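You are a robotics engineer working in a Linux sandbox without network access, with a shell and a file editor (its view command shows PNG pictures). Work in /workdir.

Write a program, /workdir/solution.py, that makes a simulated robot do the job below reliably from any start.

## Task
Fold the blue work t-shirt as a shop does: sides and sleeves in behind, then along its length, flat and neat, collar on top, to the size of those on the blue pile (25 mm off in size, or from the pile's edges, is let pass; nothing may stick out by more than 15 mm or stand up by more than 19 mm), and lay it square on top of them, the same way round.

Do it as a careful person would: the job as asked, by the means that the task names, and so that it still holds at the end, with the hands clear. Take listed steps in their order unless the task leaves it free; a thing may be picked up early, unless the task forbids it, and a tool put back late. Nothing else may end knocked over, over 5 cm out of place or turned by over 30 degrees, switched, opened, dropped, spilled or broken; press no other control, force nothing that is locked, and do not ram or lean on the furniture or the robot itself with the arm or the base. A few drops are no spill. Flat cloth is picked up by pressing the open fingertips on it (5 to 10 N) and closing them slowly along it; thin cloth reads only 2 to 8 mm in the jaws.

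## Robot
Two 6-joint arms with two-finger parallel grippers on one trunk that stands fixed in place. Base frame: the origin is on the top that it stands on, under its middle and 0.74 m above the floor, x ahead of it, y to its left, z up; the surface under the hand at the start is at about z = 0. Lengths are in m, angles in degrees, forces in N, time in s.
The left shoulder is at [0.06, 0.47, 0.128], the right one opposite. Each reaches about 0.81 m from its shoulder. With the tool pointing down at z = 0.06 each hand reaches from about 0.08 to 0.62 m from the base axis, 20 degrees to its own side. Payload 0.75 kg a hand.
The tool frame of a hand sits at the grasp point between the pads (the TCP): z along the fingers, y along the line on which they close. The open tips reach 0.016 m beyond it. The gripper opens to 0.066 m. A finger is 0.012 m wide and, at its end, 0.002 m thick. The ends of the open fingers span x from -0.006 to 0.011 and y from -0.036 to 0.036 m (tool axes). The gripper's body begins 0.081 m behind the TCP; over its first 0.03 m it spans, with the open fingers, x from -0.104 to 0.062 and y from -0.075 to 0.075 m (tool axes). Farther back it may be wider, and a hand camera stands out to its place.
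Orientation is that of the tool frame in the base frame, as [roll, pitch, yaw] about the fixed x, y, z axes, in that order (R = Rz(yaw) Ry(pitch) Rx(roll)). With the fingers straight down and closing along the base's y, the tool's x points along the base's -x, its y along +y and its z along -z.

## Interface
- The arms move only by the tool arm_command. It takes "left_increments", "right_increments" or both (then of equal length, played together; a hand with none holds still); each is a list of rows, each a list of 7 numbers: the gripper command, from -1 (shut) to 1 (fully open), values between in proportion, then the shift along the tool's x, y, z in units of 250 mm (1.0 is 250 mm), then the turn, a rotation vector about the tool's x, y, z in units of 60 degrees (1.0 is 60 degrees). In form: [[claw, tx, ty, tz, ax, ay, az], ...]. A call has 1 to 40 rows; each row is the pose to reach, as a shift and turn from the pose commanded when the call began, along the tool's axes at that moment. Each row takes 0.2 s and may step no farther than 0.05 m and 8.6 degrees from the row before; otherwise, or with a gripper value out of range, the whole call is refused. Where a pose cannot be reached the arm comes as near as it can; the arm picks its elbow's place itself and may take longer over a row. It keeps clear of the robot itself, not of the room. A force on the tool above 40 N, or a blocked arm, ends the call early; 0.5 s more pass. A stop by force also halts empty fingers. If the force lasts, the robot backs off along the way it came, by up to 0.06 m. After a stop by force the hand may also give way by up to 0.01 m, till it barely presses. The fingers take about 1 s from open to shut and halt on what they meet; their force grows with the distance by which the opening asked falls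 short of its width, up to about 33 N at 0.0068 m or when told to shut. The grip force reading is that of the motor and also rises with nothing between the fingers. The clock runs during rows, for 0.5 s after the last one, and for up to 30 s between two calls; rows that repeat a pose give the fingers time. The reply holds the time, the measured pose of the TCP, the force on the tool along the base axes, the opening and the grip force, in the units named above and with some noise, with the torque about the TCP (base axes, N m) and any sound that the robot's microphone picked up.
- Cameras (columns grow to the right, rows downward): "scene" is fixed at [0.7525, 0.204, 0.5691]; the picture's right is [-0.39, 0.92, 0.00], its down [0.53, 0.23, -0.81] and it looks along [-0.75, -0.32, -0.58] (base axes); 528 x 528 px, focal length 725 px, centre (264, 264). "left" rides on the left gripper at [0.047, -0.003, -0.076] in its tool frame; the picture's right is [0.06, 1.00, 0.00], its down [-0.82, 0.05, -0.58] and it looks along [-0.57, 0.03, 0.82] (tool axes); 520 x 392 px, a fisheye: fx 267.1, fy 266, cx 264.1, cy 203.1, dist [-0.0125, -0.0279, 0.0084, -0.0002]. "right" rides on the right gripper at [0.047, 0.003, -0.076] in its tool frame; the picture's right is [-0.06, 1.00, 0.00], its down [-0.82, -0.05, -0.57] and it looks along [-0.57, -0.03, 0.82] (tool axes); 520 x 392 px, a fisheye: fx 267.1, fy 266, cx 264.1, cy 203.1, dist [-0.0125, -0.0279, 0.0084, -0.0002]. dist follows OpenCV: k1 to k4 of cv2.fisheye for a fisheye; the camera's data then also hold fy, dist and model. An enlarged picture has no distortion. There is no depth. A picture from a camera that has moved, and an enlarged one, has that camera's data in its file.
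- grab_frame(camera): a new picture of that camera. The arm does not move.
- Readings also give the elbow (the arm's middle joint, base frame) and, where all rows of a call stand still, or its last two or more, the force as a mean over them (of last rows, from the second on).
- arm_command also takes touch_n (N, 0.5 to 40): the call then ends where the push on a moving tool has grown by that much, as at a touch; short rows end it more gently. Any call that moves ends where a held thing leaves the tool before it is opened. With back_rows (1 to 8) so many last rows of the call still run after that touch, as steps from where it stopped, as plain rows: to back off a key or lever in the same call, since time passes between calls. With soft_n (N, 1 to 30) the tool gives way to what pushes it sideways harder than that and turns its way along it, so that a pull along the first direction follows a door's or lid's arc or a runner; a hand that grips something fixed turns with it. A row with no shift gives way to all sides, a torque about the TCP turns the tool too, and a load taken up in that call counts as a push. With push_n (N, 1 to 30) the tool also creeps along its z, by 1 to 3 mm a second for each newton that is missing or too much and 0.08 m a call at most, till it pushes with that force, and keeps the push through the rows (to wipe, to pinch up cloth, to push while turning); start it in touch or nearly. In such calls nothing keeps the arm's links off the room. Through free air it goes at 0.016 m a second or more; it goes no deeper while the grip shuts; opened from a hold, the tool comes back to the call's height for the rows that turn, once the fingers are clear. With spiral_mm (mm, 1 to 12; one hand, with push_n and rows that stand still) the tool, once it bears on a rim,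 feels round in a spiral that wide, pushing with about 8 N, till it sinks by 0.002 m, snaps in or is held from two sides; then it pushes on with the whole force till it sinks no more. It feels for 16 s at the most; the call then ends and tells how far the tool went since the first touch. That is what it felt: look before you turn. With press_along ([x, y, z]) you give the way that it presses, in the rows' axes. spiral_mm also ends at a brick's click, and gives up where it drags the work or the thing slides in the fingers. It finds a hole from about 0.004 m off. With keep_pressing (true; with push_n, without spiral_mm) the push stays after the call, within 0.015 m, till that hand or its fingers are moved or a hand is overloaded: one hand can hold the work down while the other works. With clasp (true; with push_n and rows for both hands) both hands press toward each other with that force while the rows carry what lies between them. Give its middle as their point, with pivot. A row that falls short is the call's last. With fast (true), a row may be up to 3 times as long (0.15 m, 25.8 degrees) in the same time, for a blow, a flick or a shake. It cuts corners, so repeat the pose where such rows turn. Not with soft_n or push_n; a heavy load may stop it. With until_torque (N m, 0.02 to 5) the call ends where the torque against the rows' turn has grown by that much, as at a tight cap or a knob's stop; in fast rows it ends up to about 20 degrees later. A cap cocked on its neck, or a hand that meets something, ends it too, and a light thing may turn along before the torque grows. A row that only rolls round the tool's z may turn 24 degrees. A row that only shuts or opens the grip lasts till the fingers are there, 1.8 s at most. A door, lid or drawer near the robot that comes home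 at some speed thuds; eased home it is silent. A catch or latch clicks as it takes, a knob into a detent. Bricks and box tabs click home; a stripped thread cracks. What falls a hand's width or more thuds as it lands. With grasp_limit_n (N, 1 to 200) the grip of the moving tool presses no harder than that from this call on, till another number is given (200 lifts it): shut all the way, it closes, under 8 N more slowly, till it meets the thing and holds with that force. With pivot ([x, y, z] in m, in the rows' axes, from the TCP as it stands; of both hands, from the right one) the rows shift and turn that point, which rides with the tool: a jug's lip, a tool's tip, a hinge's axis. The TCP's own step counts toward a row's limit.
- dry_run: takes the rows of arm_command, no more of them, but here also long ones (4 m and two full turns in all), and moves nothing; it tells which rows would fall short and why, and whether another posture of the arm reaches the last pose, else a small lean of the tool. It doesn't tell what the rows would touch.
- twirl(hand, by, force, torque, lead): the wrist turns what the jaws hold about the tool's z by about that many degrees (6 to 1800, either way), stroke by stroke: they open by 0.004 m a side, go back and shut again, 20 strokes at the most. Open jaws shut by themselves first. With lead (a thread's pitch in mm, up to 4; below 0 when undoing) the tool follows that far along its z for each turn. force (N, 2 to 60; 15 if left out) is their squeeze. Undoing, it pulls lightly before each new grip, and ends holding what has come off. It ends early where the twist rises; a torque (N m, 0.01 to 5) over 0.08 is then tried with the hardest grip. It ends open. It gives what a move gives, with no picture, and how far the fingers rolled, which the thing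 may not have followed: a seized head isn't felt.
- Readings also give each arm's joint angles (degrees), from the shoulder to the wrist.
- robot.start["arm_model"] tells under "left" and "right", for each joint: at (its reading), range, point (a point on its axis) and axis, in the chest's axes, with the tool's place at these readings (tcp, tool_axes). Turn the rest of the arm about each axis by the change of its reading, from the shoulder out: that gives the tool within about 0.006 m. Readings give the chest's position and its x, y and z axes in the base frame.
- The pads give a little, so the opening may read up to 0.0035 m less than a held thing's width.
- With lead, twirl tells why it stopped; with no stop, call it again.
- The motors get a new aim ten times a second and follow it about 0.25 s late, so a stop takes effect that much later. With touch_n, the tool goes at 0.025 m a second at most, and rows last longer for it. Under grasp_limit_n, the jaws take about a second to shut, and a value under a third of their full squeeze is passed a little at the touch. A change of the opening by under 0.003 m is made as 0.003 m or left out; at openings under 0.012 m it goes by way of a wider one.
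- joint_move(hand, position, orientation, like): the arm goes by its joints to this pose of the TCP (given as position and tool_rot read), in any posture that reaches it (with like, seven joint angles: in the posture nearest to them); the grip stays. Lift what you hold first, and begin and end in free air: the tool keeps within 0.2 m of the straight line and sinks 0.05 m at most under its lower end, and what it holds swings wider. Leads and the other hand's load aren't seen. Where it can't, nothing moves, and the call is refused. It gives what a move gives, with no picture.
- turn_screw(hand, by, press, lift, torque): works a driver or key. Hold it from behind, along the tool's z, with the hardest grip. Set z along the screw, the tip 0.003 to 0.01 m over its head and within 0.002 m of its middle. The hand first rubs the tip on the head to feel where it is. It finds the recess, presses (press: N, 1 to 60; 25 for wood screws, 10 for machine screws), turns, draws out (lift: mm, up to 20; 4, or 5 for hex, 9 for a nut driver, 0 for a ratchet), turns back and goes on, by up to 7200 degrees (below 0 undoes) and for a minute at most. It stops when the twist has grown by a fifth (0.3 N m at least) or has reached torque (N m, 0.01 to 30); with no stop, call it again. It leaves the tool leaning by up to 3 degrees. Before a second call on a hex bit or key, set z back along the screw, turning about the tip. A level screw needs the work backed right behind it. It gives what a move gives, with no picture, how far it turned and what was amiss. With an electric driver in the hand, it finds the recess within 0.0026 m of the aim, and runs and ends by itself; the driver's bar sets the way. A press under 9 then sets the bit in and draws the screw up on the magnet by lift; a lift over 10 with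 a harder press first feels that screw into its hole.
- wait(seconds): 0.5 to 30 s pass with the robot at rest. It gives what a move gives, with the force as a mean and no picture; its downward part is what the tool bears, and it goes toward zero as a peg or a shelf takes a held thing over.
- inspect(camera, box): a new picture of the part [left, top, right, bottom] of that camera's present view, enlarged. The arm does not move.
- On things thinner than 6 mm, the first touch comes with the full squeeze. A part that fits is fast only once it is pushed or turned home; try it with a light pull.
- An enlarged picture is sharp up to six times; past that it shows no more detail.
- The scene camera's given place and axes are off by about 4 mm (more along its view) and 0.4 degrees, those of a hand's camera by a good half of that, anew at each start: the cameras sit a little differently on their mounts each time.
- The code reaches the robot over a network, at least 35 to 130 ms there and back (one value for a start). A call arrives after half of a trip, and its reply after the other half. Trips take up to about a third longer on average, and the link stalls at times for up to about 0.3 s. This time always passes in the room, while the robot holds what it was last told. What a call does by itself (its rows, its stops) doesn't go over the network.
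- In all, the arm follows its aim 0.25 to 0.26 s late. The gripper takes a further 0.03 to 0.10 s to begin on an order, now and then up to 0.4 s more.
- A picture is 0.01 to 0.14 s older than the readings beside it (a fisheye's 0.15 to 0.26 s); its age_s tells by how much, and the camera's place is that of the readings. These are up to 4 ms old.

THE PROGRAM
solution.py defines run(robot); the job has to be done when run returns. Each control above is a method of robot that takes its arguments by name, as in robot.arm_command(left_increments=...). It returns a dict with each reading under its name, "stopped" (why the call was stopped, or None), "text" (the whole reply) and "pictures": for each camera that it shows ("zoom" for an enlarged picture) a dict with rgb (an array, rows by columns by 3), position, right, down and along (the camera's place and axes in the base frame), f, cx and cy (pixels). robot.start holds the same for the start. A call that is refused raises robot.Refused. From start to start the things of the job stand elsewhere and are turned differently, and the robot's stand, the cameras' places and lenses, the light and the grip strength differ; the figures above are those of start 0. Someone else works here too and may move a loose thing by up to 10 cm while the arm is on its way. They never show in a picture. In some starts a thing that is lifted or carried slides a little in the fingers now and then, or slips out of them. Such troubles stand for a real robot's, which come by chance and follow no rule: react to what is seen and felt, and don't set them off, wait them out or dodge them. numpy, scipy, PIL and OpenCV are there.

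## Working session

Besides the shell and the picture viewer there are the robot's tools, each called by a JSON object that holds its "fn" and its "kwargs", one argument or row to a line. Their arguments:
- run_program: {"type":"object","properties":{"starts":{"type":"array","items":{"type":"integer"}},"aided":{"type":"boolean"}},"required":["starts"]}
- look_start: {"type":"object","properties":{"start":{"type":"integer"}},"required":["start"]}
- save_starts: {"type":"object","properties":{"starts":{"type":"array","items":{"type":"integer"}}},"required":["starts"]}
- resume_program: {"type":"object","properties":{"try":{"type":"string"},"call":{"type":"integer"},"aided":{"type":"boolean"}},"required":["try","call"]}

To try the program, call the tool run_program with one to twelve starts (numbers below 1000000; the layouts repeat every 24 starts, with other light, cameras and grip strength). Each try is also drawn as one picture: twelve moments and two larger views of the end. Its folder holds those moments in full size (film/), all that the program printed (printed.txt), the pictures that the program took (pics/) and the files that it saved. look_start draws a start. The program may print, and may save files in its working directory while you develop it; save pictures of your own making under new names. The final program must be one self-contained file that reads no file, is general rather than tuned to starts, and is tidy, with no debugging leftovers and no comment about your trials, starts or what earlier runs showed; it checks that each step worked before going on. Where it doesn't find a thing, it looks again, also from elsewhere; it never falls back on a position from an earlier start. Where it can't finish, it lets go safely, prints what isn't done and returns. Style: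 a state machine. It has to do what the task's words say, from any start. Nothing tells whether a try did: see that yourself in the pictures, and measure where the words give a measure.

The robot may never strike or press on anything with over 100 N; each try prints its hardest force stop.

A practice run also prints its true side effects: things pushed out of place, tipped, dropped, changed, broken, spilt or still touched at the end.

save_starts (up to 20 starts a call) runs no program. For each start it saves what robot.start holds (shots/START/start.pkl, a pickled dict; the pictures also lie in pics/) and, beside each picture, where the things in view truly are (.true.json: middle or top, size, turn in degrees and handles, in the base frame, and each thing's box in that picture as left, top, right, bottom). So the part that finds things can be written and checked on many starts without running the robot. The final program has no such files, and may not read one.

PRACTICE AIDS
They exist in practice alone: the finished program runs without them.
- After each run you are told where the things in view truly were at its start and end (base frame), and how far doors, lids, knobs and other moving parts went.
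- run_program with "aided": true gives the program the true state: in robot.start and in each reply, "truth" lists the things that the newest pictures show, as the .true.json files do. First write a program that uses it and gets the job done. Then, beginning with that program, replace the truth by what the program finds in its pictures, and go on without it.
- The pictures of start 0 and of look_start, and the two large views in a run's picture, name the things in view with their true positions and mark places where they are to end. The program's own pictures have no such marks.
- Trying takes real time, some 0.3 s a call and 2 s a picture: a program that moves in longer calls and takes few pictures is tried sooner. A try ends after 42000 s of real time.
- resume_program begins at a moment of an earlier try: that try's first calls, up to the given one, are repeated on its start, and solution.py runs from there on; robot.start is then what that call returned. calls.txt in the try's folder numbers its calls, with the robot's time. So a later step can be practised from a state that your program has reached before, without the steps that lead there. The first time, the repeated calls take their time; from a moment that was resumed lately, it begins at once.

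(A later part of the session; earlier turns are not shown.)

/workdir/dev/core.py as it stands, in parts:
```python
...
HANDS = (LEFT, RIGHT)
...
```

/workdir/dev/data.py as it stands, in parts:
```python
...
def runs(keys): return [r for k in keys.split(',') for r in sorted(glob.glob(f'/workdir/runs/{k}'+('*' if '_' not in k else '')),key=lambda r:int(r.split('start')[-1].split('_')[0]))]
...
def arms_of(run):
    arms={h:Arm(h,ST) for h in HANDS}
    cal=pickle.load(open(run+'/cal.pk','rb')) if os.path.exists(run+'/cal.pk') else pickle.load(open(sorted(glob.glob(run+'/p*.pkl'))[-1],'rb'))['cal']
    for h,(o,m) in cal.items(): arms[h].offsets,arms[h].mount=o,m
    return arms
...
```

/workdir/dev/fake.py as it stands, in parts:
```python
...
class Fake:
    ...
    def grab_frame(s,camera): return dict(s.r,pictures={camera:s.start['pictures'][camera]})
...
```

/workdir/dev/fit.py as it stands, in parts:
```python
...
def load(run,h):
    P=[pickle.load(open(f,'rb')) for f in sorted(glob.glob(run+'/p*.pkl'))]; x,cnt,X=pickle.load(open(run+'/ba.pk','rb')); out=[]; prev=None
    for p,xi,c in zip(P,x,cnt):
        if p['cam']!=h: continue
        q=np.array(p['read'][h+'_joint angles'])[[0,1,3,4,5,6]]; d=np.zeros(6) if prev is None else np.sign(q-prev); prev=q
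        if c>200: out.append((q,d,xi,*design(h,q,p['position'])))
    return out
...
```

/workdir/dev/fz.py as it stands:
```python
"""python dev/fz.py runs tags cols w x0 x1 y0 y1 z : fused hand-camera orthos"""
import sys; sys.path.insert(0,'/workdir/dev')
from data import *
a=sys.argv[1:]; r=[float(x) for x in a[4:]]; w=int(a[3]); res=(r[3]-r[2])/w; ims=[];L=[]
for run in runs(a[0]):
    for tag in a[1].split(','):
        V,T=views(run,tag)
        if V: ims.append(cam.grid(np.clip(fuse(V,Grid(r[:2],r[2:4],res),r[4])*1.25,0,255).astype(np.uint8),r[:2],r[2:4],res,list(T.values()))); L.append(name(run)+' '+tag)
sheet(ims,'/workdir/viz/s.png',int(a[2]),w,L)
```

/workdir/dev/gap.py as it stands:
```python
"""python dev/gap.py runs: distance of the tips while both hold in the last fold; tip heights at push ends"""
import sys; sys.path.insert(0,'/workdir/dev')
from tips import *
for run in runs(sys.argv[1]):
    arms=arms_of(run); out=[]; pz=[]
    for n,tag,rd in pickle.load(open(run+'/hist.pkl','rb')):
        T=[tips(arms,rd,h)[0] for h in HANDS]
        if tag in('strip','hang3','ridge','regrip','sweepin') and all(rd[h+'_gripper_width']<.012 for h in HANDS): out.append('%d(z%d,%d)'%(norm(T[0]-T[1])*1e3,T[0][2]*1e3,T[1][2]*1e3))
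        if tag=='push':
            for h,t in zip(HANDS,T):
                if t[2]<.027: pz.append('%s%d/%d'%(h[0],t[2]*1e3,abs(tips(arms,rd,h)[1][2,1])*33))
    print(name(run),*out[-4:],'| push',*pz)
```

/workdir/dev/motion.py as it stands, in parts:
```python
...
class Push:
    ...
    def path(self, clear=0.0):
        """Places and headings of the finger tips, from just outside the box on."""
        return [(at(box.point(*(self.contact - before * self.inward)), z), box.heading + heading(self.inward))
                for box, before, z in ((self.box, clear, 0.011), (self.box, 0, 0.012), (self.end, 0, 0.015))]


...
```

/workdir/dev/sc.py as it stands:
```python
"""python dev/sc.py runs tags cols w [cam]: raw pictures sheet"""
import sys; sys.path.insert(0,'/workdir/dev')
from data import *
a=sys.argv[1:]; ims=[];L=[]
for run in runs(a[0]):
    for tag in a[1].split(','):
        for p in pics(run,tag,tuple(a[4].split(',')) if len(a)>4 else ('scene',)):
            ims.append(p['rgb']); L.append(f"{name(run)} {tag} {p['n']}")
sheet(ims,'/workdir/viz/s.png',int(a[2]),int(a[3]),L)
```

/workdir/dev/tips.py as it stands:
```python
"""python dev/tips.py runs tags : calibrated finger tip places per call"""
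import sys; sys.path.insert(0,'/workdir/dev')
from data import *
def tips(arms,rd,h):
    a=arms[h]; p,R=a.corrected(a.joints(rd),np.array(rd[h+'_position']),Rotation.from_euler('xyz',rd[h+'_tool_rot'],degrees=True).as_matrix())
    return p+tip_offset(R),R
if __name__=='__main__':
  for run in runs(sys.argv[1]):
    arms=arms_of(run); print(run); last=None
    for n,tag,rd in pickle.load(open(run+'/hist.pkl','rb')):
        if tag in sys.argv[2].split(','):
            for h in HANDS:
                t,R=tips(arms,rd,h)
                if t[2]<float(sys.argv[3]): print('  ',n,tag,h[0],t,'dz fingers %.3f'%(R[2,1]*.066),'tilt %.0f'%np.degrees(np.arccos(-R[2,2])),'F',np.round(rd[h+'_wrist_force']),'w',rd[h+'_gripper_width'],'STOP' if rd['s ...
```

{"fn": "run_program", "kwargs": {
  "starts": [530,531,539,554,555,563,578,579,587,528,535,541],
  "aided": true
}}

```text
start 530: the program ran to its end; ended at 246 s after 193 calls; force stops 0; side effects: crew shirt is still touched; picture: runs/027_start530/film.png
truly, at the start (base frame, m): blue work t-shirt middle [0.35, -0.206, 0.021], its own corners (two of the hem, then the upper outer ends) [[0.51, 0.032, 0.012], [0.488, -0.131, 0.002], [0.335, -0.394, 0.008], [0.347, -0.131, 0.035]], the middle of its top edge [0.371, -0.405, 0.002], 23% lying open; folded blue work t-shirt middle [0.347, 0.247, 0.029], turned 102.0 degrees; folded blue work t-shirt middle [0.334, 0.234, 0.009], turned 100.0 degrees
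truly, at the end (base frame, m): blue work t-shirt middle [0.302, 0.245, 0.048], its own corners (two of the hem, then the upper outer ends) [[0.232, 0.046, 0.003], [0.204, 0.403, 0.024], [0.18, 0.338, 0.009], [0.19, 0.139, 0.032]], the middle of its top edge [0.142, 0.254, 0.003], 33% lying open

start 531: the program ran to its end; ended at 212 s after 142 calls; force stops 0; side effects: crew pile was pushed out of place; picture: runs/027_start531/film.png
truly, at the start (base frame, m): blue work t-shirt middle [0.333, -0.264, 0.021], its own corners (two of the hem, then the upper outer ends) [[0.562, -0.092, 0.012], [0.488, -0.238, 0.002], [0.258, -0.437, 0.008], [0.354, -0.193, 0.035]], the middle of its top edge [0.288, -0.46, 0.002], 23% lying open; folded blue work t-shirt middle [0.358, 0.295, 0.029], turned 103.0 degrees; folded blue work t-shirt middle [0.346, 0.283, 0.009], turned 100.0 degrees
truly, at the end (base frame, m): blue work t-shirt middle [0.157, -0.108, 0.043], its own corners (two of the hem, then the upper outer ends) [[0.207, -0.158, 0.019], [0.333, 0.047, 0.046], [0.208, -0.229, 0.001], [0.186, -0.081, 0.001]], the middle of its top edge [0.18, -0.139, 0.006], 17% lying open; folded blue work t-shirt middle [0.381, -0.022, 0.029], turned 91.0 degrees; folded blue work t-shirt middle [0.366, -0.013, 0.009], turned 89.0 degrees
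Not done: the shirt slipped from a hand

start 539: the program ran to its end; ended at 248 s after 192 calls; force stops 0; side effects: none; picture: runs/027_start539/film.png
truly, at the start (base frame, m): blue work t-shirt middle [0.317, -0.177, 0.021], its own corners (two of the hem, then the upper outer ends) [[0.507, 0.038, 0.012], [0.463, -0.121, 0.002], [0.277, -0.361, 0.008], [0.323, -0.103, 0.035]], the middle of its top edge [0.311, -0.378, 0.002], 23% lying open; folded blue work t-shirt middle [0.368, 0.313, 0.029], turned 71.0 degrees; folded blue work t-shirt middle [0.354, 0.304, 0.009], turned 69.0 degrees
truly, at the end (base frame, m): blue work t-shirt middle [0.378, 0.323, 0.046], its own corners (two of the hem, then the upper outer ends) [[0.239, 0.165, 0.044], [0.267, 0.427, 0.044], [0.259, 0.347, 0.044], [0.229, 0.243, 0.042]], the middle of its top edge [0.212, 0.381, 0.021], 32% lying open

start 554: the program ran to its end; ended at 240 s after 184 calls; force stops 0; side effects: crew shirt is still touched; picture: runs/027_start554/film.png
truly, at the start (base frame, m): blue work t-shirt middle [0.35, -0.206, 0.021], its own corners (two of the hem, then the upper outer ends) [[0.51, 0.032, 0.012], [0.488, -0.131, 0.002], [0.335, -0.394, 0.008], [0.347, -0.131, 0.035]], the middle of its top edge [0.371, -0.405, 0.002], 23% lying open; folded blue work t-shirt middle [0.347, 0.246, 0.029], turned 102.0 degrees; folded blue work t-shirt middle [0.334, 0.234, 0.009], turned 100.0 degrees
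truly, at the end (base frame, m): blue work t-shirt middle [0.327, 0.267, 0.045], its own corners (two of the hem, then the upper outer ends) [[0.243, 0.088, 0.039], [0.208, 0.381, 0.033], [0.175, 0.379, 0.013], [0.225, 0.224, 0.05]], the middle of its top edge [0.156, 0.25, 0.014], 35% lying open

start 555: the program ran to its end; ended at 307 s after 221 calls; force stops 0; side effects: none; picture: runs/027_start555/film.png
truly, at the start (base frame, m): blue work t-shirt middle [0.333, -0.264, 0.021], its own corners (two of the hem, then the upper outer ends) [[0.562, -0.092, 0.012], [0.488, -0.238, 0.002], [0.258, -0.437, 0.008], [0.354, -0.193, 0.035]], the middle of its top edge [0.288, -0.46, 0.002], 23% lying open; folded blue work t-shirt middle [0.358, 0.295, 0.029], turned 103.0 degrees; folded blue work t-shirt middle [0.345, 0.283, 0.009], turned 100.0 degrees
truly, at the end (base frame, m): blue work t-shirt middle [0.364, 0.287, 0.048], its own corners (two of the hem, then the upper outer ends) [[0.295, 0.142, 0.041], [0.254, 0.384, 0.041], [0.186, 0.373, 0.011], [0.277, 0.268, 0.053]], the middle of its top edge [0.2, 0.214, 0.035], 34% lying open

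start 563: the program ran to its end; ended at 263 s after 191 calls; force stops 0; side effects: none; picture: runs/027_start563/film.png
truly, at the start (base frame, m): blue work t-shirt middle [0.317, -0.177, 0.021], its own corners (two of the hem, then the upper outer ends) [[0.507, 0.038, 0.012], [0.463, -0.121, 0.002], [0.277, -0.361, 0.008], [0.323, -0.103, 0.035]], the middle of its top edge [0.311, -0.378, 0.002], 23% lying open; folded blue work t-shirt middle [0.368, 0.313, 0.029], turned 71.0 degrees; folded blue work t-shirt middle [0.354, 0.304, 0.009], turned 69.0 degrees
truly, at the end (base frame, m): blue work t-shirt middle [0.374, 0.288, 0.045], its own corners (two of the hem, then the upper outer ends) [[0.246, 0.206, 0.042], [0.307, 0.419, 0.041], [0.258, 0.466, 0.008], [0.256, 0.301, 0.041]], the middle of its top edge [0.199, 0.241, 0.004], 35% lying open

start 578: the program ran to its end; ended at 245 s after 184 calls; force stops 0; side effects: none; picture: runs/027_start578/film.png
truly, at the start (base frame, m): blue work t-shirt middle [0.35, -0.206, 0.021], its own corners (two of the hem, then the upper outer ends) [[0.51, 0.032, 0.012], [0.488, -0.131, 0.002], [0.335, -0.394, 0.008], [0.347, -0.131, 0.035]], the middle of its top edge [0.371, -0.405, 0.002], 23% lying open; folded blue work t-shirt middle [0.347, 0.247, 0.029], turned 102.0 degrees; folded blue work t-shirt middle [0.334, 0.234, 0.009], turned 100.0 degrees
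truly, at the end (base frame, m): blue work t-shirt middle [0.331, 0.25, 0.048], its own corners (two of the hem, then the upper outer ends) [[0.226, 0.085, 0.041], [0.225, 0.375, 0.03], [0.192, 0.264, 0.043], [0.221, 0.206, 0.043]], the middle of its top edge [0.147, 0.253, 0.01], 34% lying open

start 579: the program ran to its end; ended at 286 s after 201 calls; force stops 0; side effects: none; picture: runs/027_start579/film.png
truly, at the start (base frame, m): blue work t-shirt middle [0.333, -0.264, 0.021], its own corners (two of the hem, then the upper outer ends) [[0.562, -0.092, 0.012], [0.488, -0.238, 0.002], [0.258, -0.437, 0.008], [0.354, -0.193, 0.035]], the middle of its top edge [0.288, -0.46, 0.002], 23% lying open; folded blue work t-shirt middle [0.358, 0.295, 0.029], turned 103.0 degrees; folded blue work t-shirt middle [0.345, 0.283, 0.009], turned 100.0 degrees
truly, at the end (base frame, m): blue work t-shirt middle [0.345, 0.3, 0.046], its own corners (two of the hem, then the upper outer ends) [[0.244, 0.173, 0.044], [0.211, 0.422, 0.016], [0.183, 0.395, 0.011], [0.267, 0.279, 0.055]], the middle of its top edge [0.183, 0.263, 0.011], 34% lying open

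start 587: the program ran to its end; ended at 282 s after 205 calls; force stops 1, the hardest at 40 N; side effects: none; picture: runs/027_start587/film.png
truly, at the start (base frame, m): blue work t-shirt middle [0.317, -0.177, 0.021], its own corners (two of the hem, then the upper outer ends) [[0.507, 0.038, 0.012], [0.463, -0.121, 0.002], [0.277, -0.361, 0.008], [0.324, -0.103, 0.035]], the middle of its top edge [0.311, -0.377, 0.002], 23% lying open; folded blue work t-shirt middle [0.368, 0.313, 0.029], turned 71.0 degrees; folded blue work t-shirt middle [0.354, 0.304, 0.009], turned 69.0 degrees
truly, at the end (base frame, m): blue work t-shirt middle [0.337, 0.302, 0.048], its own corners (two of the hem, then the upper outer ends) [[0.218, 0.198, 0.034], [0.287, 0.398, 0.041], [0.223, 0.447, 0.019], [0.2, 0.284, 0.047]], the middle of its top edge [0.165, 0.283, 0.014], 33% lying open

start 528: the program ran to its end; ended at 263 s after 198 calls; force stops 0; side effects: none; picture: runs/027_start528/film.png
truly, at the start (base frame, m): blue work t-shirt middle [0.36, -0.041, 0.021], its own corners (two of the hem, then the upper outer ends) [[0.582, 0.14, 0.012], [0.514, -0.009, 0.002], [0.292, -0.217, 0.008], [0.379, 0.031, 0.035]], the middle of its top edge [0.323, -0.238, 0.002], 23% lying open; folded blue work t-shirt middle [0.388, 0.42, 0.029], turned 89.0 degrees; folded blue work t-shirt middle [0.372, 0.419, 0.009], turned 86.0 degrees
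truly, at the end (base frame, m): blue work t-shirt middle [0.383, 0.425, 0.048], its own corners (two of the hem, then the upper outer ends) [[0.255, 0.292, 0.042], [0.253, 0.505, 0.047], [0.257, 0.438, 0.044], [0.271, 0.421, 0.05]], the middle of its top edge [0.21, 0.416, 0.018], 31% lying open

start 535: the program ran to its end; ended at 197 s after 138 calls; force stops 0; side effects: crew pile was pushed out of place; picture: runs/027_start535/film.png
truly, at the start (base frame, m): blue work t-shirt middle [0.324, -0.201, 0.021], its own corners (two of the hem, then the upper outer ends) [[0.496, 0.028, 0.012], [0.466, -0.133, 0.002], [0.3, -0.389, 0.008], [0.325, -0.127, 0.035]], the middle of its top edge [0.335, -0.402, 0.002], 23% lying open; folded blue work t-shirt middle [0.292, 0.234, 0.029], turned 81.0 degrees; folded blue work t-shirt middle [0.276, 0.234, 0.009], turned 79.0 degrees
truly, at the end (base frame, m): blue work t-shirt middle [0.326, -0.153, 0.027], its own corners (two of the hem, then the upper outer ends) [[0.392, 0.186, 0.002], [0.279, 0.118, 0.024], [0.339, -0.309, 0.001], [0.299, -0.31, 0.009]], the middle of its top edge [0.342, -0.445, 0.002], 50% lying open; folded blue work t-shirt middle [0.359, -0.023, 0.029], turned 94.0 degrees; folded blue work t-shirt middle [0.341, -0.021, 0.009], turned 91.0 degrees
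Not done: the shirt slipped from a hand

start 541: the program ran to its end; ended at 331 s after 226 calls; force stops 0; side effects: none; picture: runs/027_start541/film.png
truly, at the start (base frame, m): blue work t-shirt middle [0.313, -0.267, 0.021], its own corners (two of the hem, then the upper outer ends) [[0.459, -0.021, 0.012], [0.446, -0.184, 0.002], [0.309, -0.456, 0.008], [0.306, -0.193, 0.035]], the middle of its top edge [0.345, -0.465, 0.002], 23% lying open; folded blue work t-shirt middle [0.363, 0.326, 0.029], turned 80.0 degrees; folded blue work t-shirt middle [0.348, 0.324, 0.009], turned 77.0 degrees
truly, at the end (base frame, m): blue work t-shirt middle [0.363, 0.314, 0.047], its own corners (two of the hem, then the upper outer ends) [[0.238, 0.207, 0.036], [0.286, 0.425, 0.041], [0.24, 0.421, 0.047], [0.246, 0.321, 0.045]], the middle of its top edge [0.181, 0.303, 0.02], 35% lying open
```

```bash
cd /workdir && sed -i "s/re.findall(r'\\\\] strip (.\*)',L)/re.findall(r'\\\\] (?:strip|ridge|regrip|hang3) (.*)',L)/" dev/res.py && python dev/res.py 027; python dev/gap.py 027; grep -h "neck found" runs/027*/log.txt; grep -H "stopped" runs/027*/log.txt | cut -c1-250; python dev/fz.py 027 sweep 5 360 .1 .6 -.26 .21 .05
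```

```text
== 528 0.05 0.066 0.04 0.05 0.006 0.42 0.3 
   pinch L4.2R4.5 L4.2R4.5 L4.2R5.0 L4.2R5.0 L4.2R5.3 L3.9R4.5 L4.2R5.3 | strip 0.272 | laid top 0.075
   strip own (404,213) (289,198) (365,-306) (292,-315) (351,-435) quad (481,-419) (481,214) (221,219) (220,-419)
   sides -168|152 -163|146 -145|140 -130|135 len -206|161 N(-194,-15) own (-148,-138)(-157,74)(-150,6)(-136,-8) quad (147,-127)(136,136)(-177,169)(-166,-169) top 0.076
== 530 0.04 0.045 0.04 0.04 0.006 0.42 0.3 
   pinch L4.2R2.4 L3.9R2.4 L0.0R2.1 L0.0R2.1 L2.1R1.8 L1.8R1.8 L1.8R1.8 | strip 0.266 | laid top 0.084
   strip own (400,216) (274,204) (360,-307) (289,-308) (334,-434) quad (479,213) (204,213) (176,-408) (467,-421)
   sides -161|179 -164|159 -157|144 -123|124 len -226|167 N(-229,35) own (-158,-180)(-150,179)(-182,116)(-188,-83) quad (122,-118)(129,111)(-196,199)(-173,-199) top 0.079
== 531 0.025 0.045 0.04 0.04 0.006 0.4 0.32 Not done: the shirt slipped from a hand
   pinch L2.0R2.6 L2.0R2.6 L1.5R6.6 L0.0R6.5 L0.0R4.8 L0.0R4.3 L0.0 L0.0 L0.0 | strip 0.282 | laid top
   strip own (398,220) (323,189) (363,-315) (331,-314) (346,-437) quad (458,-427) (472,222) (221,212) (190,-419)
   
== 535 0.02 0.045 0.04 0.02 0.006 0.42 0.3 Not done: the shirt slipped from a hand
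   pinch L4.8R3.2 L1.9R2.6 L1.9R0.0 L1.9R0.0 L0.0R0.0 L0.0R0.0 L0.0R0.0 L0.0R0.0 L0.0 | strip 0.282 | laid top
   strip own (393,198) (281,117) (338,-314) (300,-316) (344,-453) quad (474,201) (224,160) (186,-413) (426,-459)
   
== 539 0.04 0.066 0.04 0.04 0.003 0.42 0.3 
   pinch L4.2R3.8 L4.2R3.8 L3.4R4.0 L3.4R4.0 L3.2R3.4 L2.9R3.2 L2.9R3.2 | strip 0.266 | laid top 0.085
   strip own (413,222) (320,200) (383,-310) (305,-307) (357,-436) quad (493,-411) (487,214) (217,203) (247,-448)
   sides -141|207 -142|187 -132|169 -131|139 len -214|166 N(-193,88) own (-163,-127)(-138,138)(-147,55)(-176,-49) quad (165,139)(-166,211)(-182,-133)(110,-124) top 0.082
== 541 0.035 0.035 0.1 0.035 0.006 0.42 0.3 
   pinch L2.0R0.0 L2.0R6.6 L2.0R2.7 L2.0R4.3 L2.0R3.9 L2.3R6.6 L2.3R6.2 L2.3R7.0 | strip 0.27 0.273 | laid top 0.08
   strip own (371,206) (262,203) (347,-294) (306,-334) (342,-435) quad (476,-422) (478,207) (206,204) (201,-425)
   sides -166|158 -170|155 -153|173 -138|133 len -214|172 N(-206,-57) own (-132,-141)(-119,79)(-163,67)(-142,-30) quad (171,-128)(131,125)(-172,165)(-146,-195) top 0.08
== 554 0.03 0.045 0.07 0.03 0.006 0.42 0.3 
   pinch L4.5R3.4 L3.9R3.4 L3.9R3.9 L3.9R3.9 L3.6R4.2 L3.6R3.9 L3.6R3.9 | strip 0.26 | laid top 0.076
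   strip own (413,219) (298,179) (339,-312) (293,-301) (335,-432) quad (469,-413) (474,215) (203,198) (201,-407)
   sides -160|189 -156|171 -142|167 -130|147 len -208|172 N(-198,20) own (-126,-148)(-136,147)(-170,154)(-131,-12) quad (140,135)(-173,222)(-176,-149)(162,-128) top 0.073
== 555 0.025 0.066 0.07 0.05 0.006 0.42 0.3 
   pinch L0.0R6.3 L1.4R5.0 L0.0R4.9 L1.5R7.1 L1.5R6.6 L2.9R6.4 L2.9R6.3 L2.9R6.4 | strip 0.266 0.272 | laid top 0.076
   strip own (407,224) (270,208) (360,-300) (287,-304) (348,-435) quad (480,-418) (479,218) (191,201) (215,-420)
   sides -161|162 -168|157 -153|160 -131|122 len -216|190 N(-190,-67) own (-100,-145)(-128,97)(-197,92)(-111,-19) quad (187,-119)(82,151)(-192,164)(-140,-190) top 0.076
== 563 0.05 0.045 0.07 0.05 0.009 0.4 0.32 
   pinch L2.1R6.4 L2.1R3.0 L2.1R4.4 L2.1R4.4 L2.1R5.1 L2.1R5.1 L2.3R5.1 | strip 0.272 | laid top 0.071
   strip own (370,218) (224,212) (356,-283) (320,-317) (365,-423) quad (485,-413) (486,221) (223,232) (210,-393)
   sides -173|150 -177|146 -165|142 -139|122 len -230|168 N(-194,-104) own (-140,-129)(-125,89)(-185,127)(-149,-33) quad (169,-119)(113,115)(-176,186)(-141,-231) top 0.071
== 578 0.03 0.066 0.04 0.03 0.009 0.4 0.32 
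   pinch L4.4R6.0 L4.3R3.1 L4.3R2.6 L4.3R2.6 L4.3R2.9 L4.2R2.7 L4.3R2.7 | strip 0.28 | laid top 0.078
   strip own (415,218) (271,196) (353,-307) (303,-308) (337,-430) quad (468,-415) (475,216) (194,206) (180,-415)
   sides -162|174 -155|174 -146|159 -138|141 len -218|171 N(-209,33) own (-148,-140)(-122,148)(-165,40)(-143,-19) quad (149,143)(-185,189)(-180,-147)(132,-144) top 0.076
== 579 0.04 0.045 0.07 0.04 0.009 0.42 0.3 
   pinch L4.2R5.7 L3.9R5.5 L3.4R6.5 L3.4R6.0 L3.1R4.7 L2.9R4.4 L2.9R4.7 | strip 0.264 | laid top 0.074
   strip own (398,217) (300,194) (368,-311) (306,-306) (348,-438) quad (488,-412) (475,214) (209,211) (186,-402)
   sides -163|175 -163|180 -146|174 -129|126 len -216|167 N(-195,-24) own (-135,-113)(-165,135)(-192,107)(-110,-8) quad (156,-122)(129,118)(-176,208)(-167,-177) top 0.072
== 587 0.02 0.045 0.07 0.04 0.006 0.42 0.3 
   pinch L2.2R2.0 L2.2R2.0 L0.0R3.2 L0.0R3.2 L2.0R3.9 L2.0R3.6 L2.0R3.2 | strip 0.266 | laid top 0.081
   strip own (397,220) (250,218) (357,-275) (316,-311) (352,-421) quad (483,-409) (488,220) (224,232) (210,-392)
   sides -182|147 -177|144 -164|133 -132|119 len -223|161 N(-214,-76) own (-144,-151)(-118,57)(-193,94)(-180,-70) quad (155,-107)(125,107)(-181,172)(-166,-224) top 0.08
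528 172(z56,59) 172(z59,53) 175(z382,385) 168(z51,52) | push l10/0 l14/0 r10/0 l7/0
530 186(z56,60) 187(z54,58) 189(z381,387) 195(z47,45) | push l15/0 l11/0 r15/0
531 202(z63,42) 201(z59,60) 201(z62,50) 213(z390,383) | push l10/0 l12/0
535 246(z383,385) 239(z500,500) 841(z305,303) 420(z393,302) | push l11/0 l14/0
539 183(z56,55) 187(z59,60) 183(z385,381) 186(z47,49) | push l7/0 l10/0 r3/0 l10/0
541 201(z58,64) 205(z53,47) 209(z383,382) 209(z46,48) | push l9/0 l13/0 r2/0 l0/0
554 198(z54,65) 197(z58,51) 197(z382,386) 203(z49,46) | push l8/0 r5/0
555 167(z63,54) 174(z47,55) 176(z382,382) 177(z46,47) | push l5/0 l13/0 r2/0 r9/0
563 170(z60,59) 171(z56,49) 179(z383,384) 177(z45,49) | push l9/0 l7/0 r6/0 r6/0
578 214(z58,57) 219(z54,46) 227(z383,388) 227(z50,46) | push l8/0 r6/0
579 184(z53,57) 185(z60,54) 192(z381,383) 190(z49,48) | push l5/0 l8/0 r3/0 r11/0
587 186(z57,65) 187(z58,55) 190(z385,384) 192(z43,48) | push l7/0 l8/0 r2/0 r6/0 l9/0
   neck found [ 0.367 -0.385] truth [ 0.367 -0.385] True
   neck found [ 0.344 -0.403] truth [ 0.344 -0.403] True
   neck found [ 0.361 -0.389] truth [ 0.359 -0.389] True
   neck found [ 0.362 -0.37 ] truth [ 0.36 -0.37] True
   neck found [ 0.359 -0.389] truth [ 0.359 -0.389] True
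   neck found [ 0.368 -0.361] truth [ 0.368 -0.361] True
   neck found [ 0.37  -0.379] truth [ 0.368 -0.379] True
   neck found [ 0.366 -0.383] truth [ 0.364 -0.383] True
   neck found [ 0.371 -0.386] truth [ 0.371 -0.386] True
   neck found [ 0.345 -0.381] truth [ 0.345 -0.381] True
   neck found [ 0.353 -0.391] truth [ 0.351 -0.391] True
   neck found [ 0.366 -0.351] truth [ 0.366 -0.351] True
runs/027_start531/log.txt:[128 t=191.6 real=3169] regrip L[ 0.243 -0.074  0.083] F[ 0  7 -3] w0.0000 R[ 0.442 -0.078  0.077] F[5 4 2] w0.0065 stopped in row 3 (left hand): the held thing left the tool; the commanded pose is now the measured one
runs/027_start531/log.txt:     text: stopped in row 3 (left hand): the held thing left the tool; the commanded pose is now the measured one
runs/027_start587/log.txt:[182 t=252.1 real=4004] push R[0.344 0.113 0.029] F[ 8 14  1] w0.0655 stopped in row 23 (right hand): the force on the tool passed its limit at 40 N (the readings are from after the stop); the commanded pose is now the measu
runs/027_start587/log.txt:     text: stops so far: 1, the hardest at 40 N | stopped in row 23 (right hand): the force on the tool passed its limit at 40 N (the readings are from after the stop); the commanded pose is now the measured one
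```

View /workdir/viz/s.png

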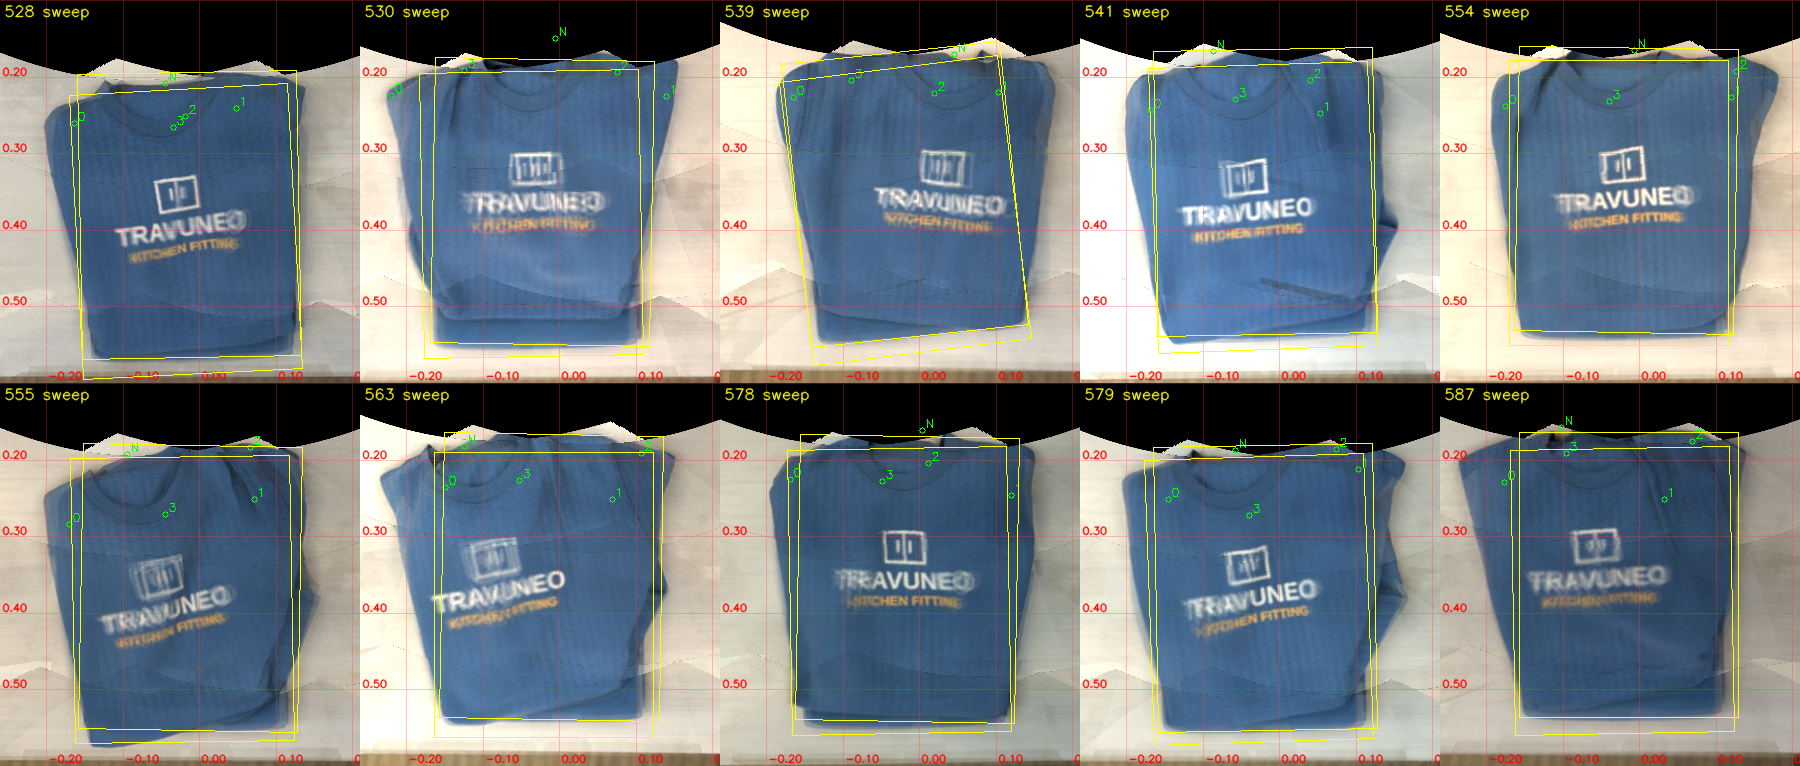

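```bash
cd /workdir && python dev/sc.py 027_start528,027_start579,027_start539 ridge,regrip 6 300 left,right,scene
```

```text
(no output)
```

View /workdir/viz/s.png

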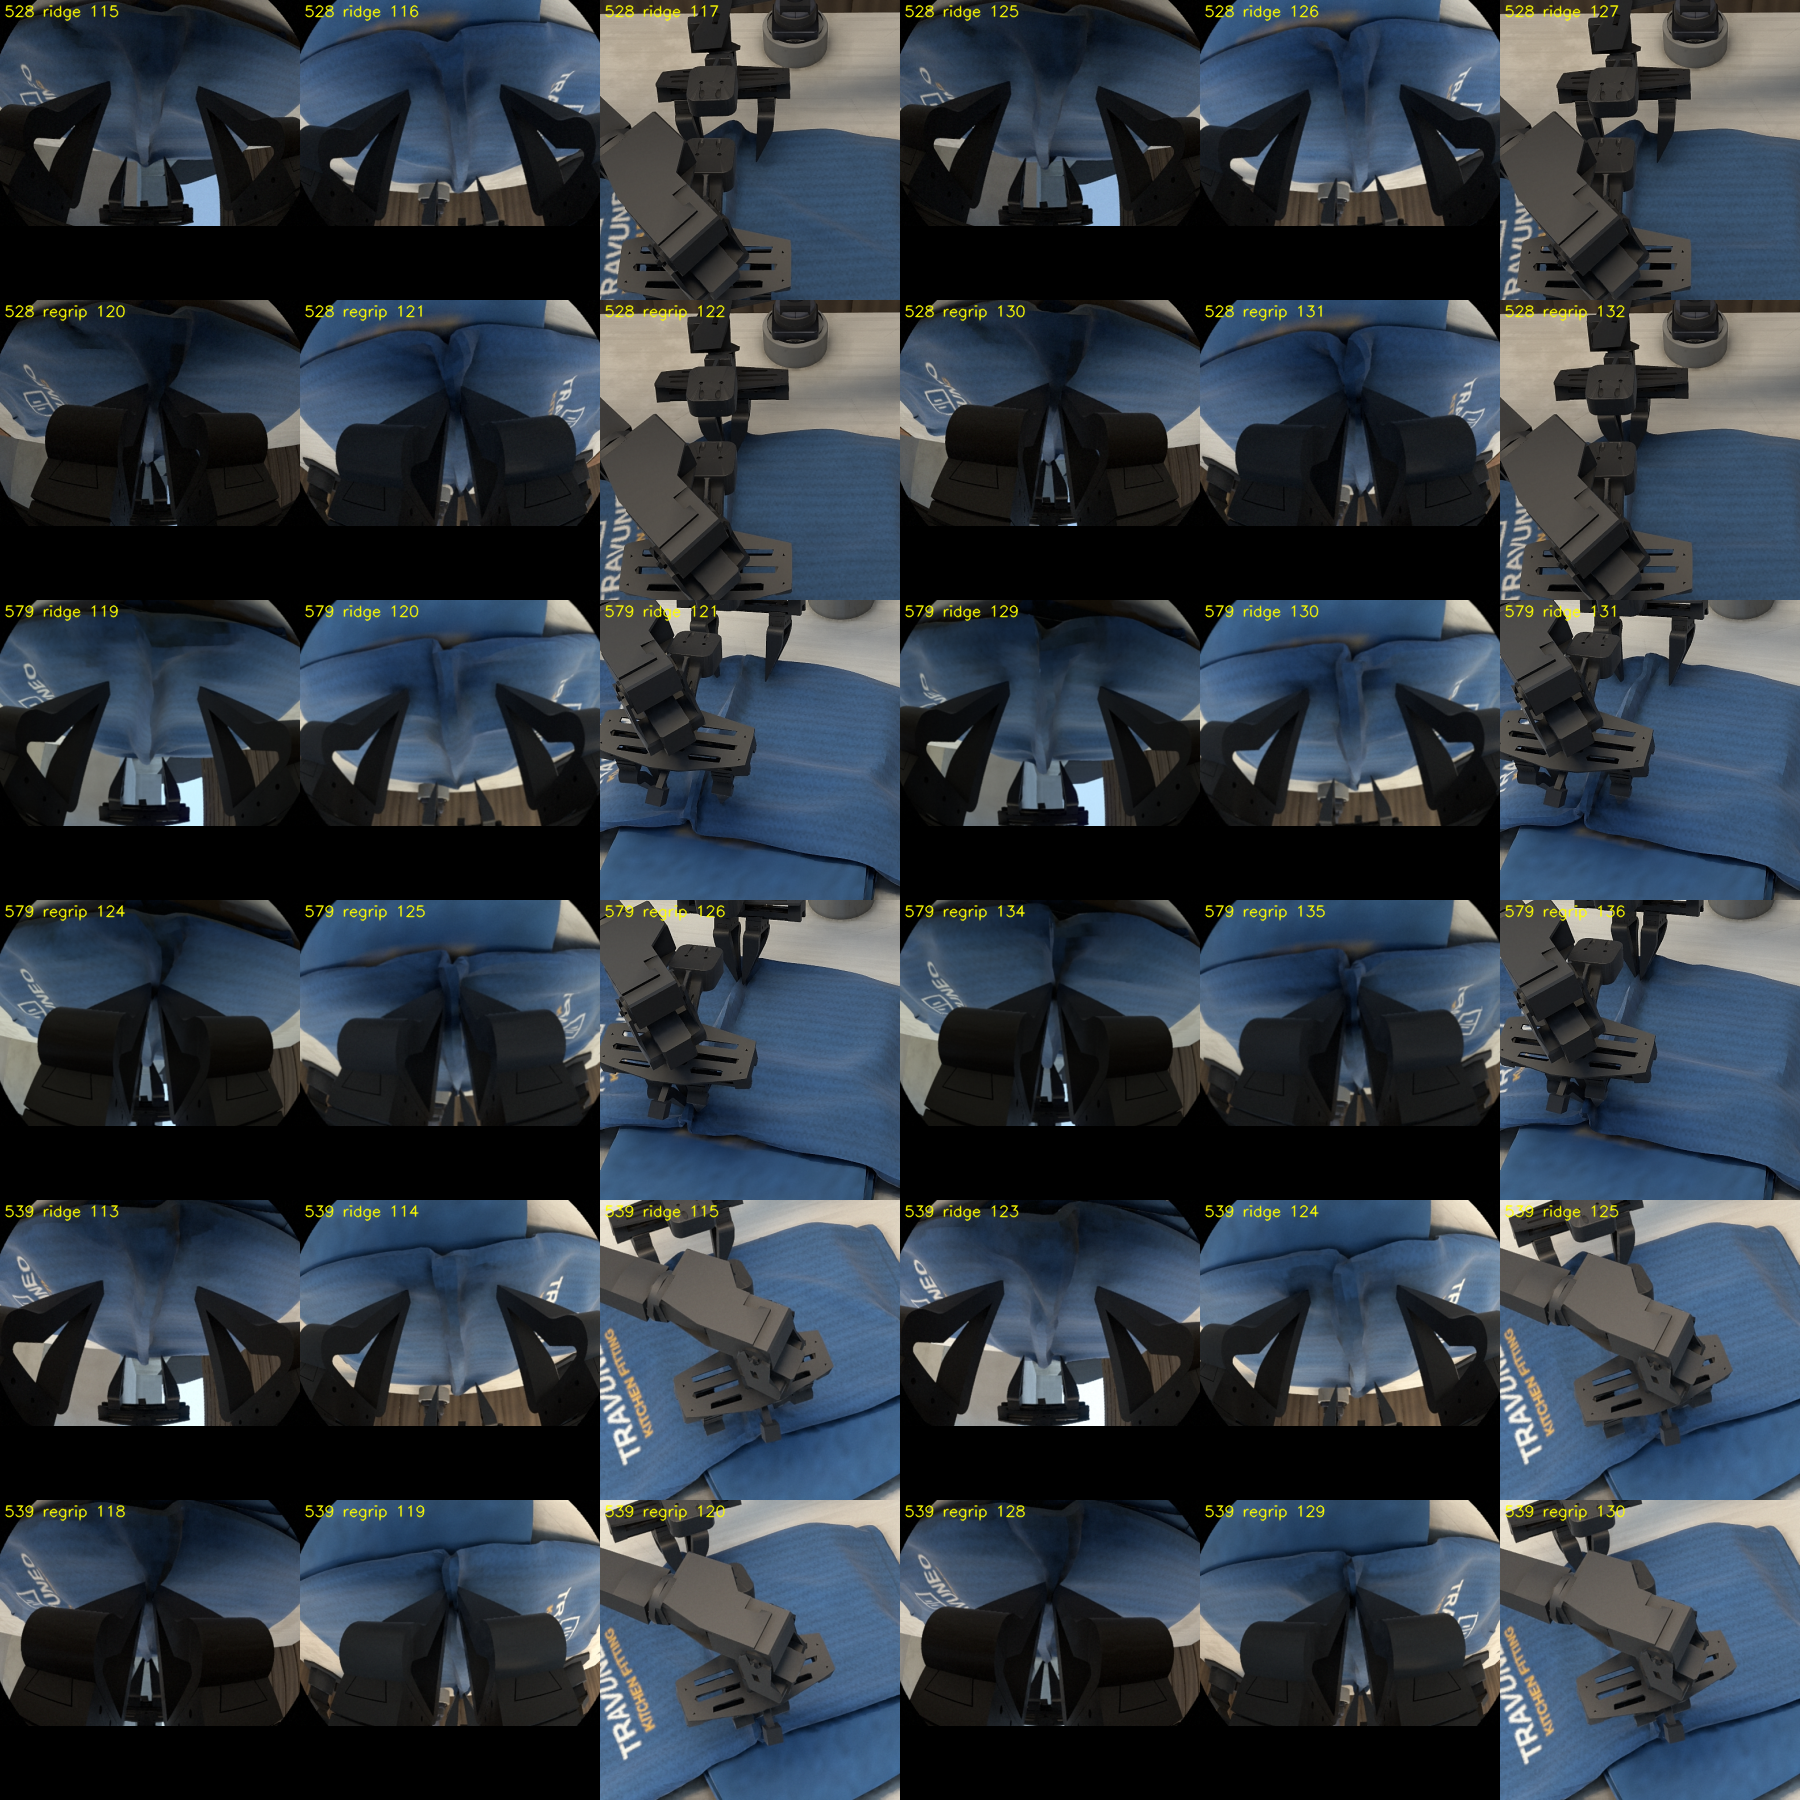

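```bash
cd /workdir
cat > dev/pstat.py <<'E'
import sys; sys.path.insert(0,'/workdir/dev')
from tips import *
rows=[]
for run in runs(sys.argv[1]):
    try: arms=arms_of(run)
    except Exception: continue
    H=[x for x in pickle.load(open(run+'/hist.pkl','rb')) if x[1]=='strip']
    for h in HANDS:
        k=[i for i,x in enumerate(H) if x[2][h+'_gripper_width']<.012]
        if not k or k[0]==0: continue
        a,b=H[k[0]-1][2],H[k[0]][2]; ta,Ra=tips(arms,a,h); tb,Rb=tips(arms,b,h)
        rows.append(((a[h+'_wrist_force'][2]+b[h+'_wrist_force'][2])/2,f"{run[-12:]} {h[0]} open {a[h+'_gripper_width']*1e3:.0f} Fz {a[h+'_wrist_force'][2]:.0f},{b[h+'_wrist_force'][2]:.0f} z {ta[2]*1e3:.0f},{tb[2]*1e3:.0f} dz {Ra[2,1]*66:.1f} dt {b['time_s']-a['time_s']:.1f} w {b[h+'_gripper_width']*1e3:.1f} gf {b[h+'_gripper_force']:.0f}"))
for f,r in sorted(rows): print(r)
E
python dev/pstat.py 024,025,026,027 | awk '{print $1,$2,$4,"F",$6,"z",$8,"dz",$10,"dt",$12,"w",$14,"g",$16}' | sed 's/.*_start//' | paste - - | column -t -s$'\t'
```

```text
bash: column: command not found
```

```bash
cd /workdir && python dev/pstat.py 024,025,026,027 | awk '{print $1,$2,$4,"F"$6,"z"$8,"dz"$10,"t"$12,"W="$14,"g"$16}' | sed 's/.*start//' | paste - - - -d'|'
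```

```text
487 l 66 F1,1 z45,44 dz1.7 t5.6 W=2.3 g7|487 r 66 F3,-0 z49,46 dz-0.7 t5.6 W=0.0 g15|563 l 45 F3,1 z46,45 dz0.7 t5.6 W=2.1 g34
507 r 66 F4,1 z47,45 dz-0.9 t5.6 W=5.2 g5|555 l 66 F4,2 z47,45 dz0.8 t5.5 W=0.0 g0|528 r 66 F5,0 z42,42 dz0.8 t2.8 W=4.5 g33
515 r 66 F5,1 z41,40 dz-0.3 t2.6 W=5.0 g17|578 r 66 F2,4 z41,40 dz0.9 t5.6 W=6.0 g5|587 l 45 F5,2 z44,44 dz0.5 t5.6 W=2.2 g6
539 l 66 F5,3 z40,39 dz0.6 t5.5 W=4.2 g33|541 l 35 F8,1 z43,43 dz1.4 t1.8 W=2.0 g30|554 r 45 F5,6 z41,41 dz0.4 t2.3 W=3.4 g21
531 l 45 F8,3 z41,41 dz1.2 t2.0 W=2.0 g32|531 r 45 F10,2 z41,41 dz-2.0 t2.0 W=2.6 g33|535 l 44 F7,6 z43,43 dz0.8 t5.6 W=4.8 g5
535 r 45 F4,9 z41,40 dz0.5 t5.6 W=3.2 g6|541 r 35 F5,9 z42,39 dz0.8 t1.8 W=0.0 g26|46 r 66 F8,6 z-1,-1 dz0.2 t5.6 W=4.1 g11
579 l 45 F8,7 z43,43 dz0.4 t5.6 W=4.2 g6|555 r 65 F12,3 z41,41 dz0.4 t5.5 W=6.3 g8|530 l 45 F9,7 z39,39 dz0.6 t5.5 W=4.2 g5
38 l 66 F9,7 z1,0 dz0.4 t5.6 W=4.8 g23|171 l 66 F9,7 z45,45 dz0.8 t3.0 W=3.5 g33|587 r 45 F13,4 z43,43 dz-1.5 t5.6 W=2.0 g33
491 l 66 F11,6 z42,42 dz0.1 t2.7 W=3.5 g32|5 r 66 F13,5 z44,44 dz0.2 t5.6 W=7.6 g7|46 l 66 F9,9 z2,2 dz0.4 t5.6 W=3.8 g33
58 l 66 F11,7 z41,41 dz0.5 t5.6 W=6.8 g15|506 l 66 F8,11 z42,41 dz0.2 t5.6 W=3.6 g13|31 r 66 F9,10 z0,0 dz0.4 t2.4 W=6.8 g21
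29 l 66 F11,8 z1,1 dz0.1 t5.6 W=7.1 g13|530 r 45 F12,7 z40,40 dz0.3 t5.5 W=2.4 g8|171 r 66 F12,8 z40,40 dz0.4 t3.0 W=4.0 g33
481 r 66 F15,5 z42,42 dz-0.6 t2.8 W=4.6 g23|483 l 66 F10,10 z40,40 dz0.3 t5.6 W=4.0 g13|482 r 66 F15,5 z41,41 dz1.3 t2.6 W=4.3 g33
563 r 45 F13,8 z43,43 dz0.0 t5.6 W=6.4 g4|179 r 65 F11,9 z42,42 dz0.5 t5.6 W=6.7 g10|38 r 66 F11,10 z2,2 dz0.2 t5.6 W=4.5 g7
218 l 65 F8,12 z42,42 dz0.1 t2.4 W=4.2 g32|41 l 66 F12,9 z5,5 dz0.1 t2.4 W=6.4 g19|74 l 66 F10,11 z3,3 dz-0.1 t2.2 W=6.6 g20
491 r 66 F13,8 z40,39 dz-0.2 t2.7 W=4.3 g32|579 r 45 F12,9 z41,41 dz0.2 t5.6 W=5.7 g6|31 l 66 F11,11 z4,4 dz0.3 t2.4 W=5.5 g33
179 l 66 F15,8 z41,42 dz0.1 t5.6 W=6.7 g13|515 l 66 F13,10 z43,43 dz-0.1 t2.6 W=4.7 g28|578 l 66 F11,13 z44,44 dz0.5 t5.6 W=4.4 g32
506 r 66 F13,11 z41,40 dz0.2 t5.6 W=5.0 g8|490 l 66 F13,12 z44,43 dz0.0 t5.6 W=6.6 g13|528 l 66 F13,12 z44,44 dz0.1 t2.8 W=4.2 g33
539 r 66 F12,13 z43,43 dz0.3 t5.5 W=3.8 g12|74 r 66 F14,12 z2,3 dz-0.1 t2.2 W=6.8 g18|554 l 44 F14,12 z44,44 dz0.5 t2.3 W=4.5 g20
482 l 66 F13,13 z42,42 dz0.4 t2.6 W=6.5 g20|507 l 66 F15,10 z43,43 dz0.2 t5.6 W=8.0 g5|481 l 66 F14,12 z42,42 dz0.0 t2.8 W=6.9 g20
218 r 66 F14,12 z41,42 dz0.1 t2.4 W=8.2 g18|29 r 66 F14,13 z5,5 dz-0.2 t5.6 W=6.5 g7|492 l 66 F17,11 z43,43 dz-0.2 t5.6 W=4.4 g27
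489 r 66 F16,11 z42,42 dz0.0 t5.6 W=6.0 g15|41 r 66 F14,14 z5,5 dz-0.0 t2.4 W=7.4 g20|484 r 66 F14,14 z42,42 dz-0.5 t2.8 W=4.4 g26
58 r 66 F18,10 z44,44 dz0.1 t5.6 W=3.9 g12|492 r 65 F17,11 z42,42 dz0.2 t5.6 W=7.3 g7|5 l 66 F16,13 z44,44 dz0.0 t5.6 W=7.0 g15
484 l 66 F15,15 z43,43 dz0.3 t2.8 W=3.5 g26|490 r 66 F17,13 z41,40 dz-0.1 t5.6 W=4.3 g5|483 r 65 F16,15 z40,40 dz-0.2 t5.6 W=4.4 g32
489 l 66 F16,15 z45,45 dz-0.2 t5.6 W=6.6 g17||
```

```bash
cd /workdir && cat > solution.py <<'E'
import time
def run(robot):
    t=time.time()
    for _ in range(10): robot.grab_frame(camera='scene')
    print(round(t%10000,1), round(time.time()%10000,1))
E
```

```text
(no output)
```

{"fn": "resume_program", "kwargs": {
  "try": "027_start579",
  "call": 1,
  "aided": true
}}

```text
start 579: the program ran to its end; ended at 3 s after 10 calls; force stops 0; side effects: none; picture: runs/028_start579/film.png
truly, at the start (base frame, m): blue work t-shirt middle [0.333, -0.264, 0.021], its own corners (two of the hem, then the upper outer ends) [[0.562, -0.092, 0.012], [0.488, -0.238, 0.002], [0.258, -0.437, 0.008], [0.354, -0.193, 0.035]], the middle of its top edge [0.288, -0.46, 0.002], 23% lying open; folded blue work t-shirt middle [0.358, 0.295, 0.029], turned 103.0 degrees; folded blue work t-shirt middle [0.345, 0.283, 0.009], turned 100.0 degrees
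truly, at the end (base frame, m): blue work t-shirt middle [0.333, -0.264, 0.021], its own corners (two of the hem, then the upper outer ends) [[0.562, -0.092, 0.012], [0.488, -0.238, 0.002], [0.258, -0.437, 0.008], [0.354, -0.193, 0.035]], the middle of its top edge [0.288, -0.46, 0.002], 23% lying open; folded blue work t-shirt middle [0.358, 0.295, 0.029], turned 103.0 degrees; folded blue work t-shirt middle [0.345, 0.283, 0.009], turned 100.0 degrees
5712.1 5715.7
```

{"fn": "resume_program", "kwargs": {
  "try": "027_start539",
  "call": 1,
  "aided": true
}}

```text
start 539: the program ran to its end; ended at 2 s after 10 calls; force stops 0; side effects: none; picture: runs/029_start539/film.png
truly, at the start (base frame, m): blue work t-shirt middle [0.317, -0.177, 0.021], its own corners (two of the hem, then the upper outer ends) [[0.507, 0.038, 0.012], [0.463, -0.121, 0.002], [0.277, -0.361, 0.008], [0.323, -0.103, 0.035]], the middle of its top edge [0.311, -0.378, 0.002], 23% lying open; folded blue work t-shirt middle [0.368, 0.313, 0.029], turned 71.0 degrees; folded blue work t-shirt middle [0.354, 0.304, 0.009], turned 69.0 degrees
truly, at the end (base frame, m): blue work t-shirt middle [0.317, -0.177, 0.021], its own corners (two of the hem, then the upper outer ends) [[0.507, 0.038, 0.012], [0.463, -0.121, 0.002], [0.277, -0.361, 0.008], [0.323, -0.103, 0.035]], the middle of its top edge [0.311, -0.378, 0.002], 23% lying open; folded blue work t-shirt middle [0.368, 0.313, 0.029], turned 71.0 degrees; folded blue work t-shirt middle [0.354, 0.304, 0.009], turned 69.0 degrees
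5735.9 5739.0
```

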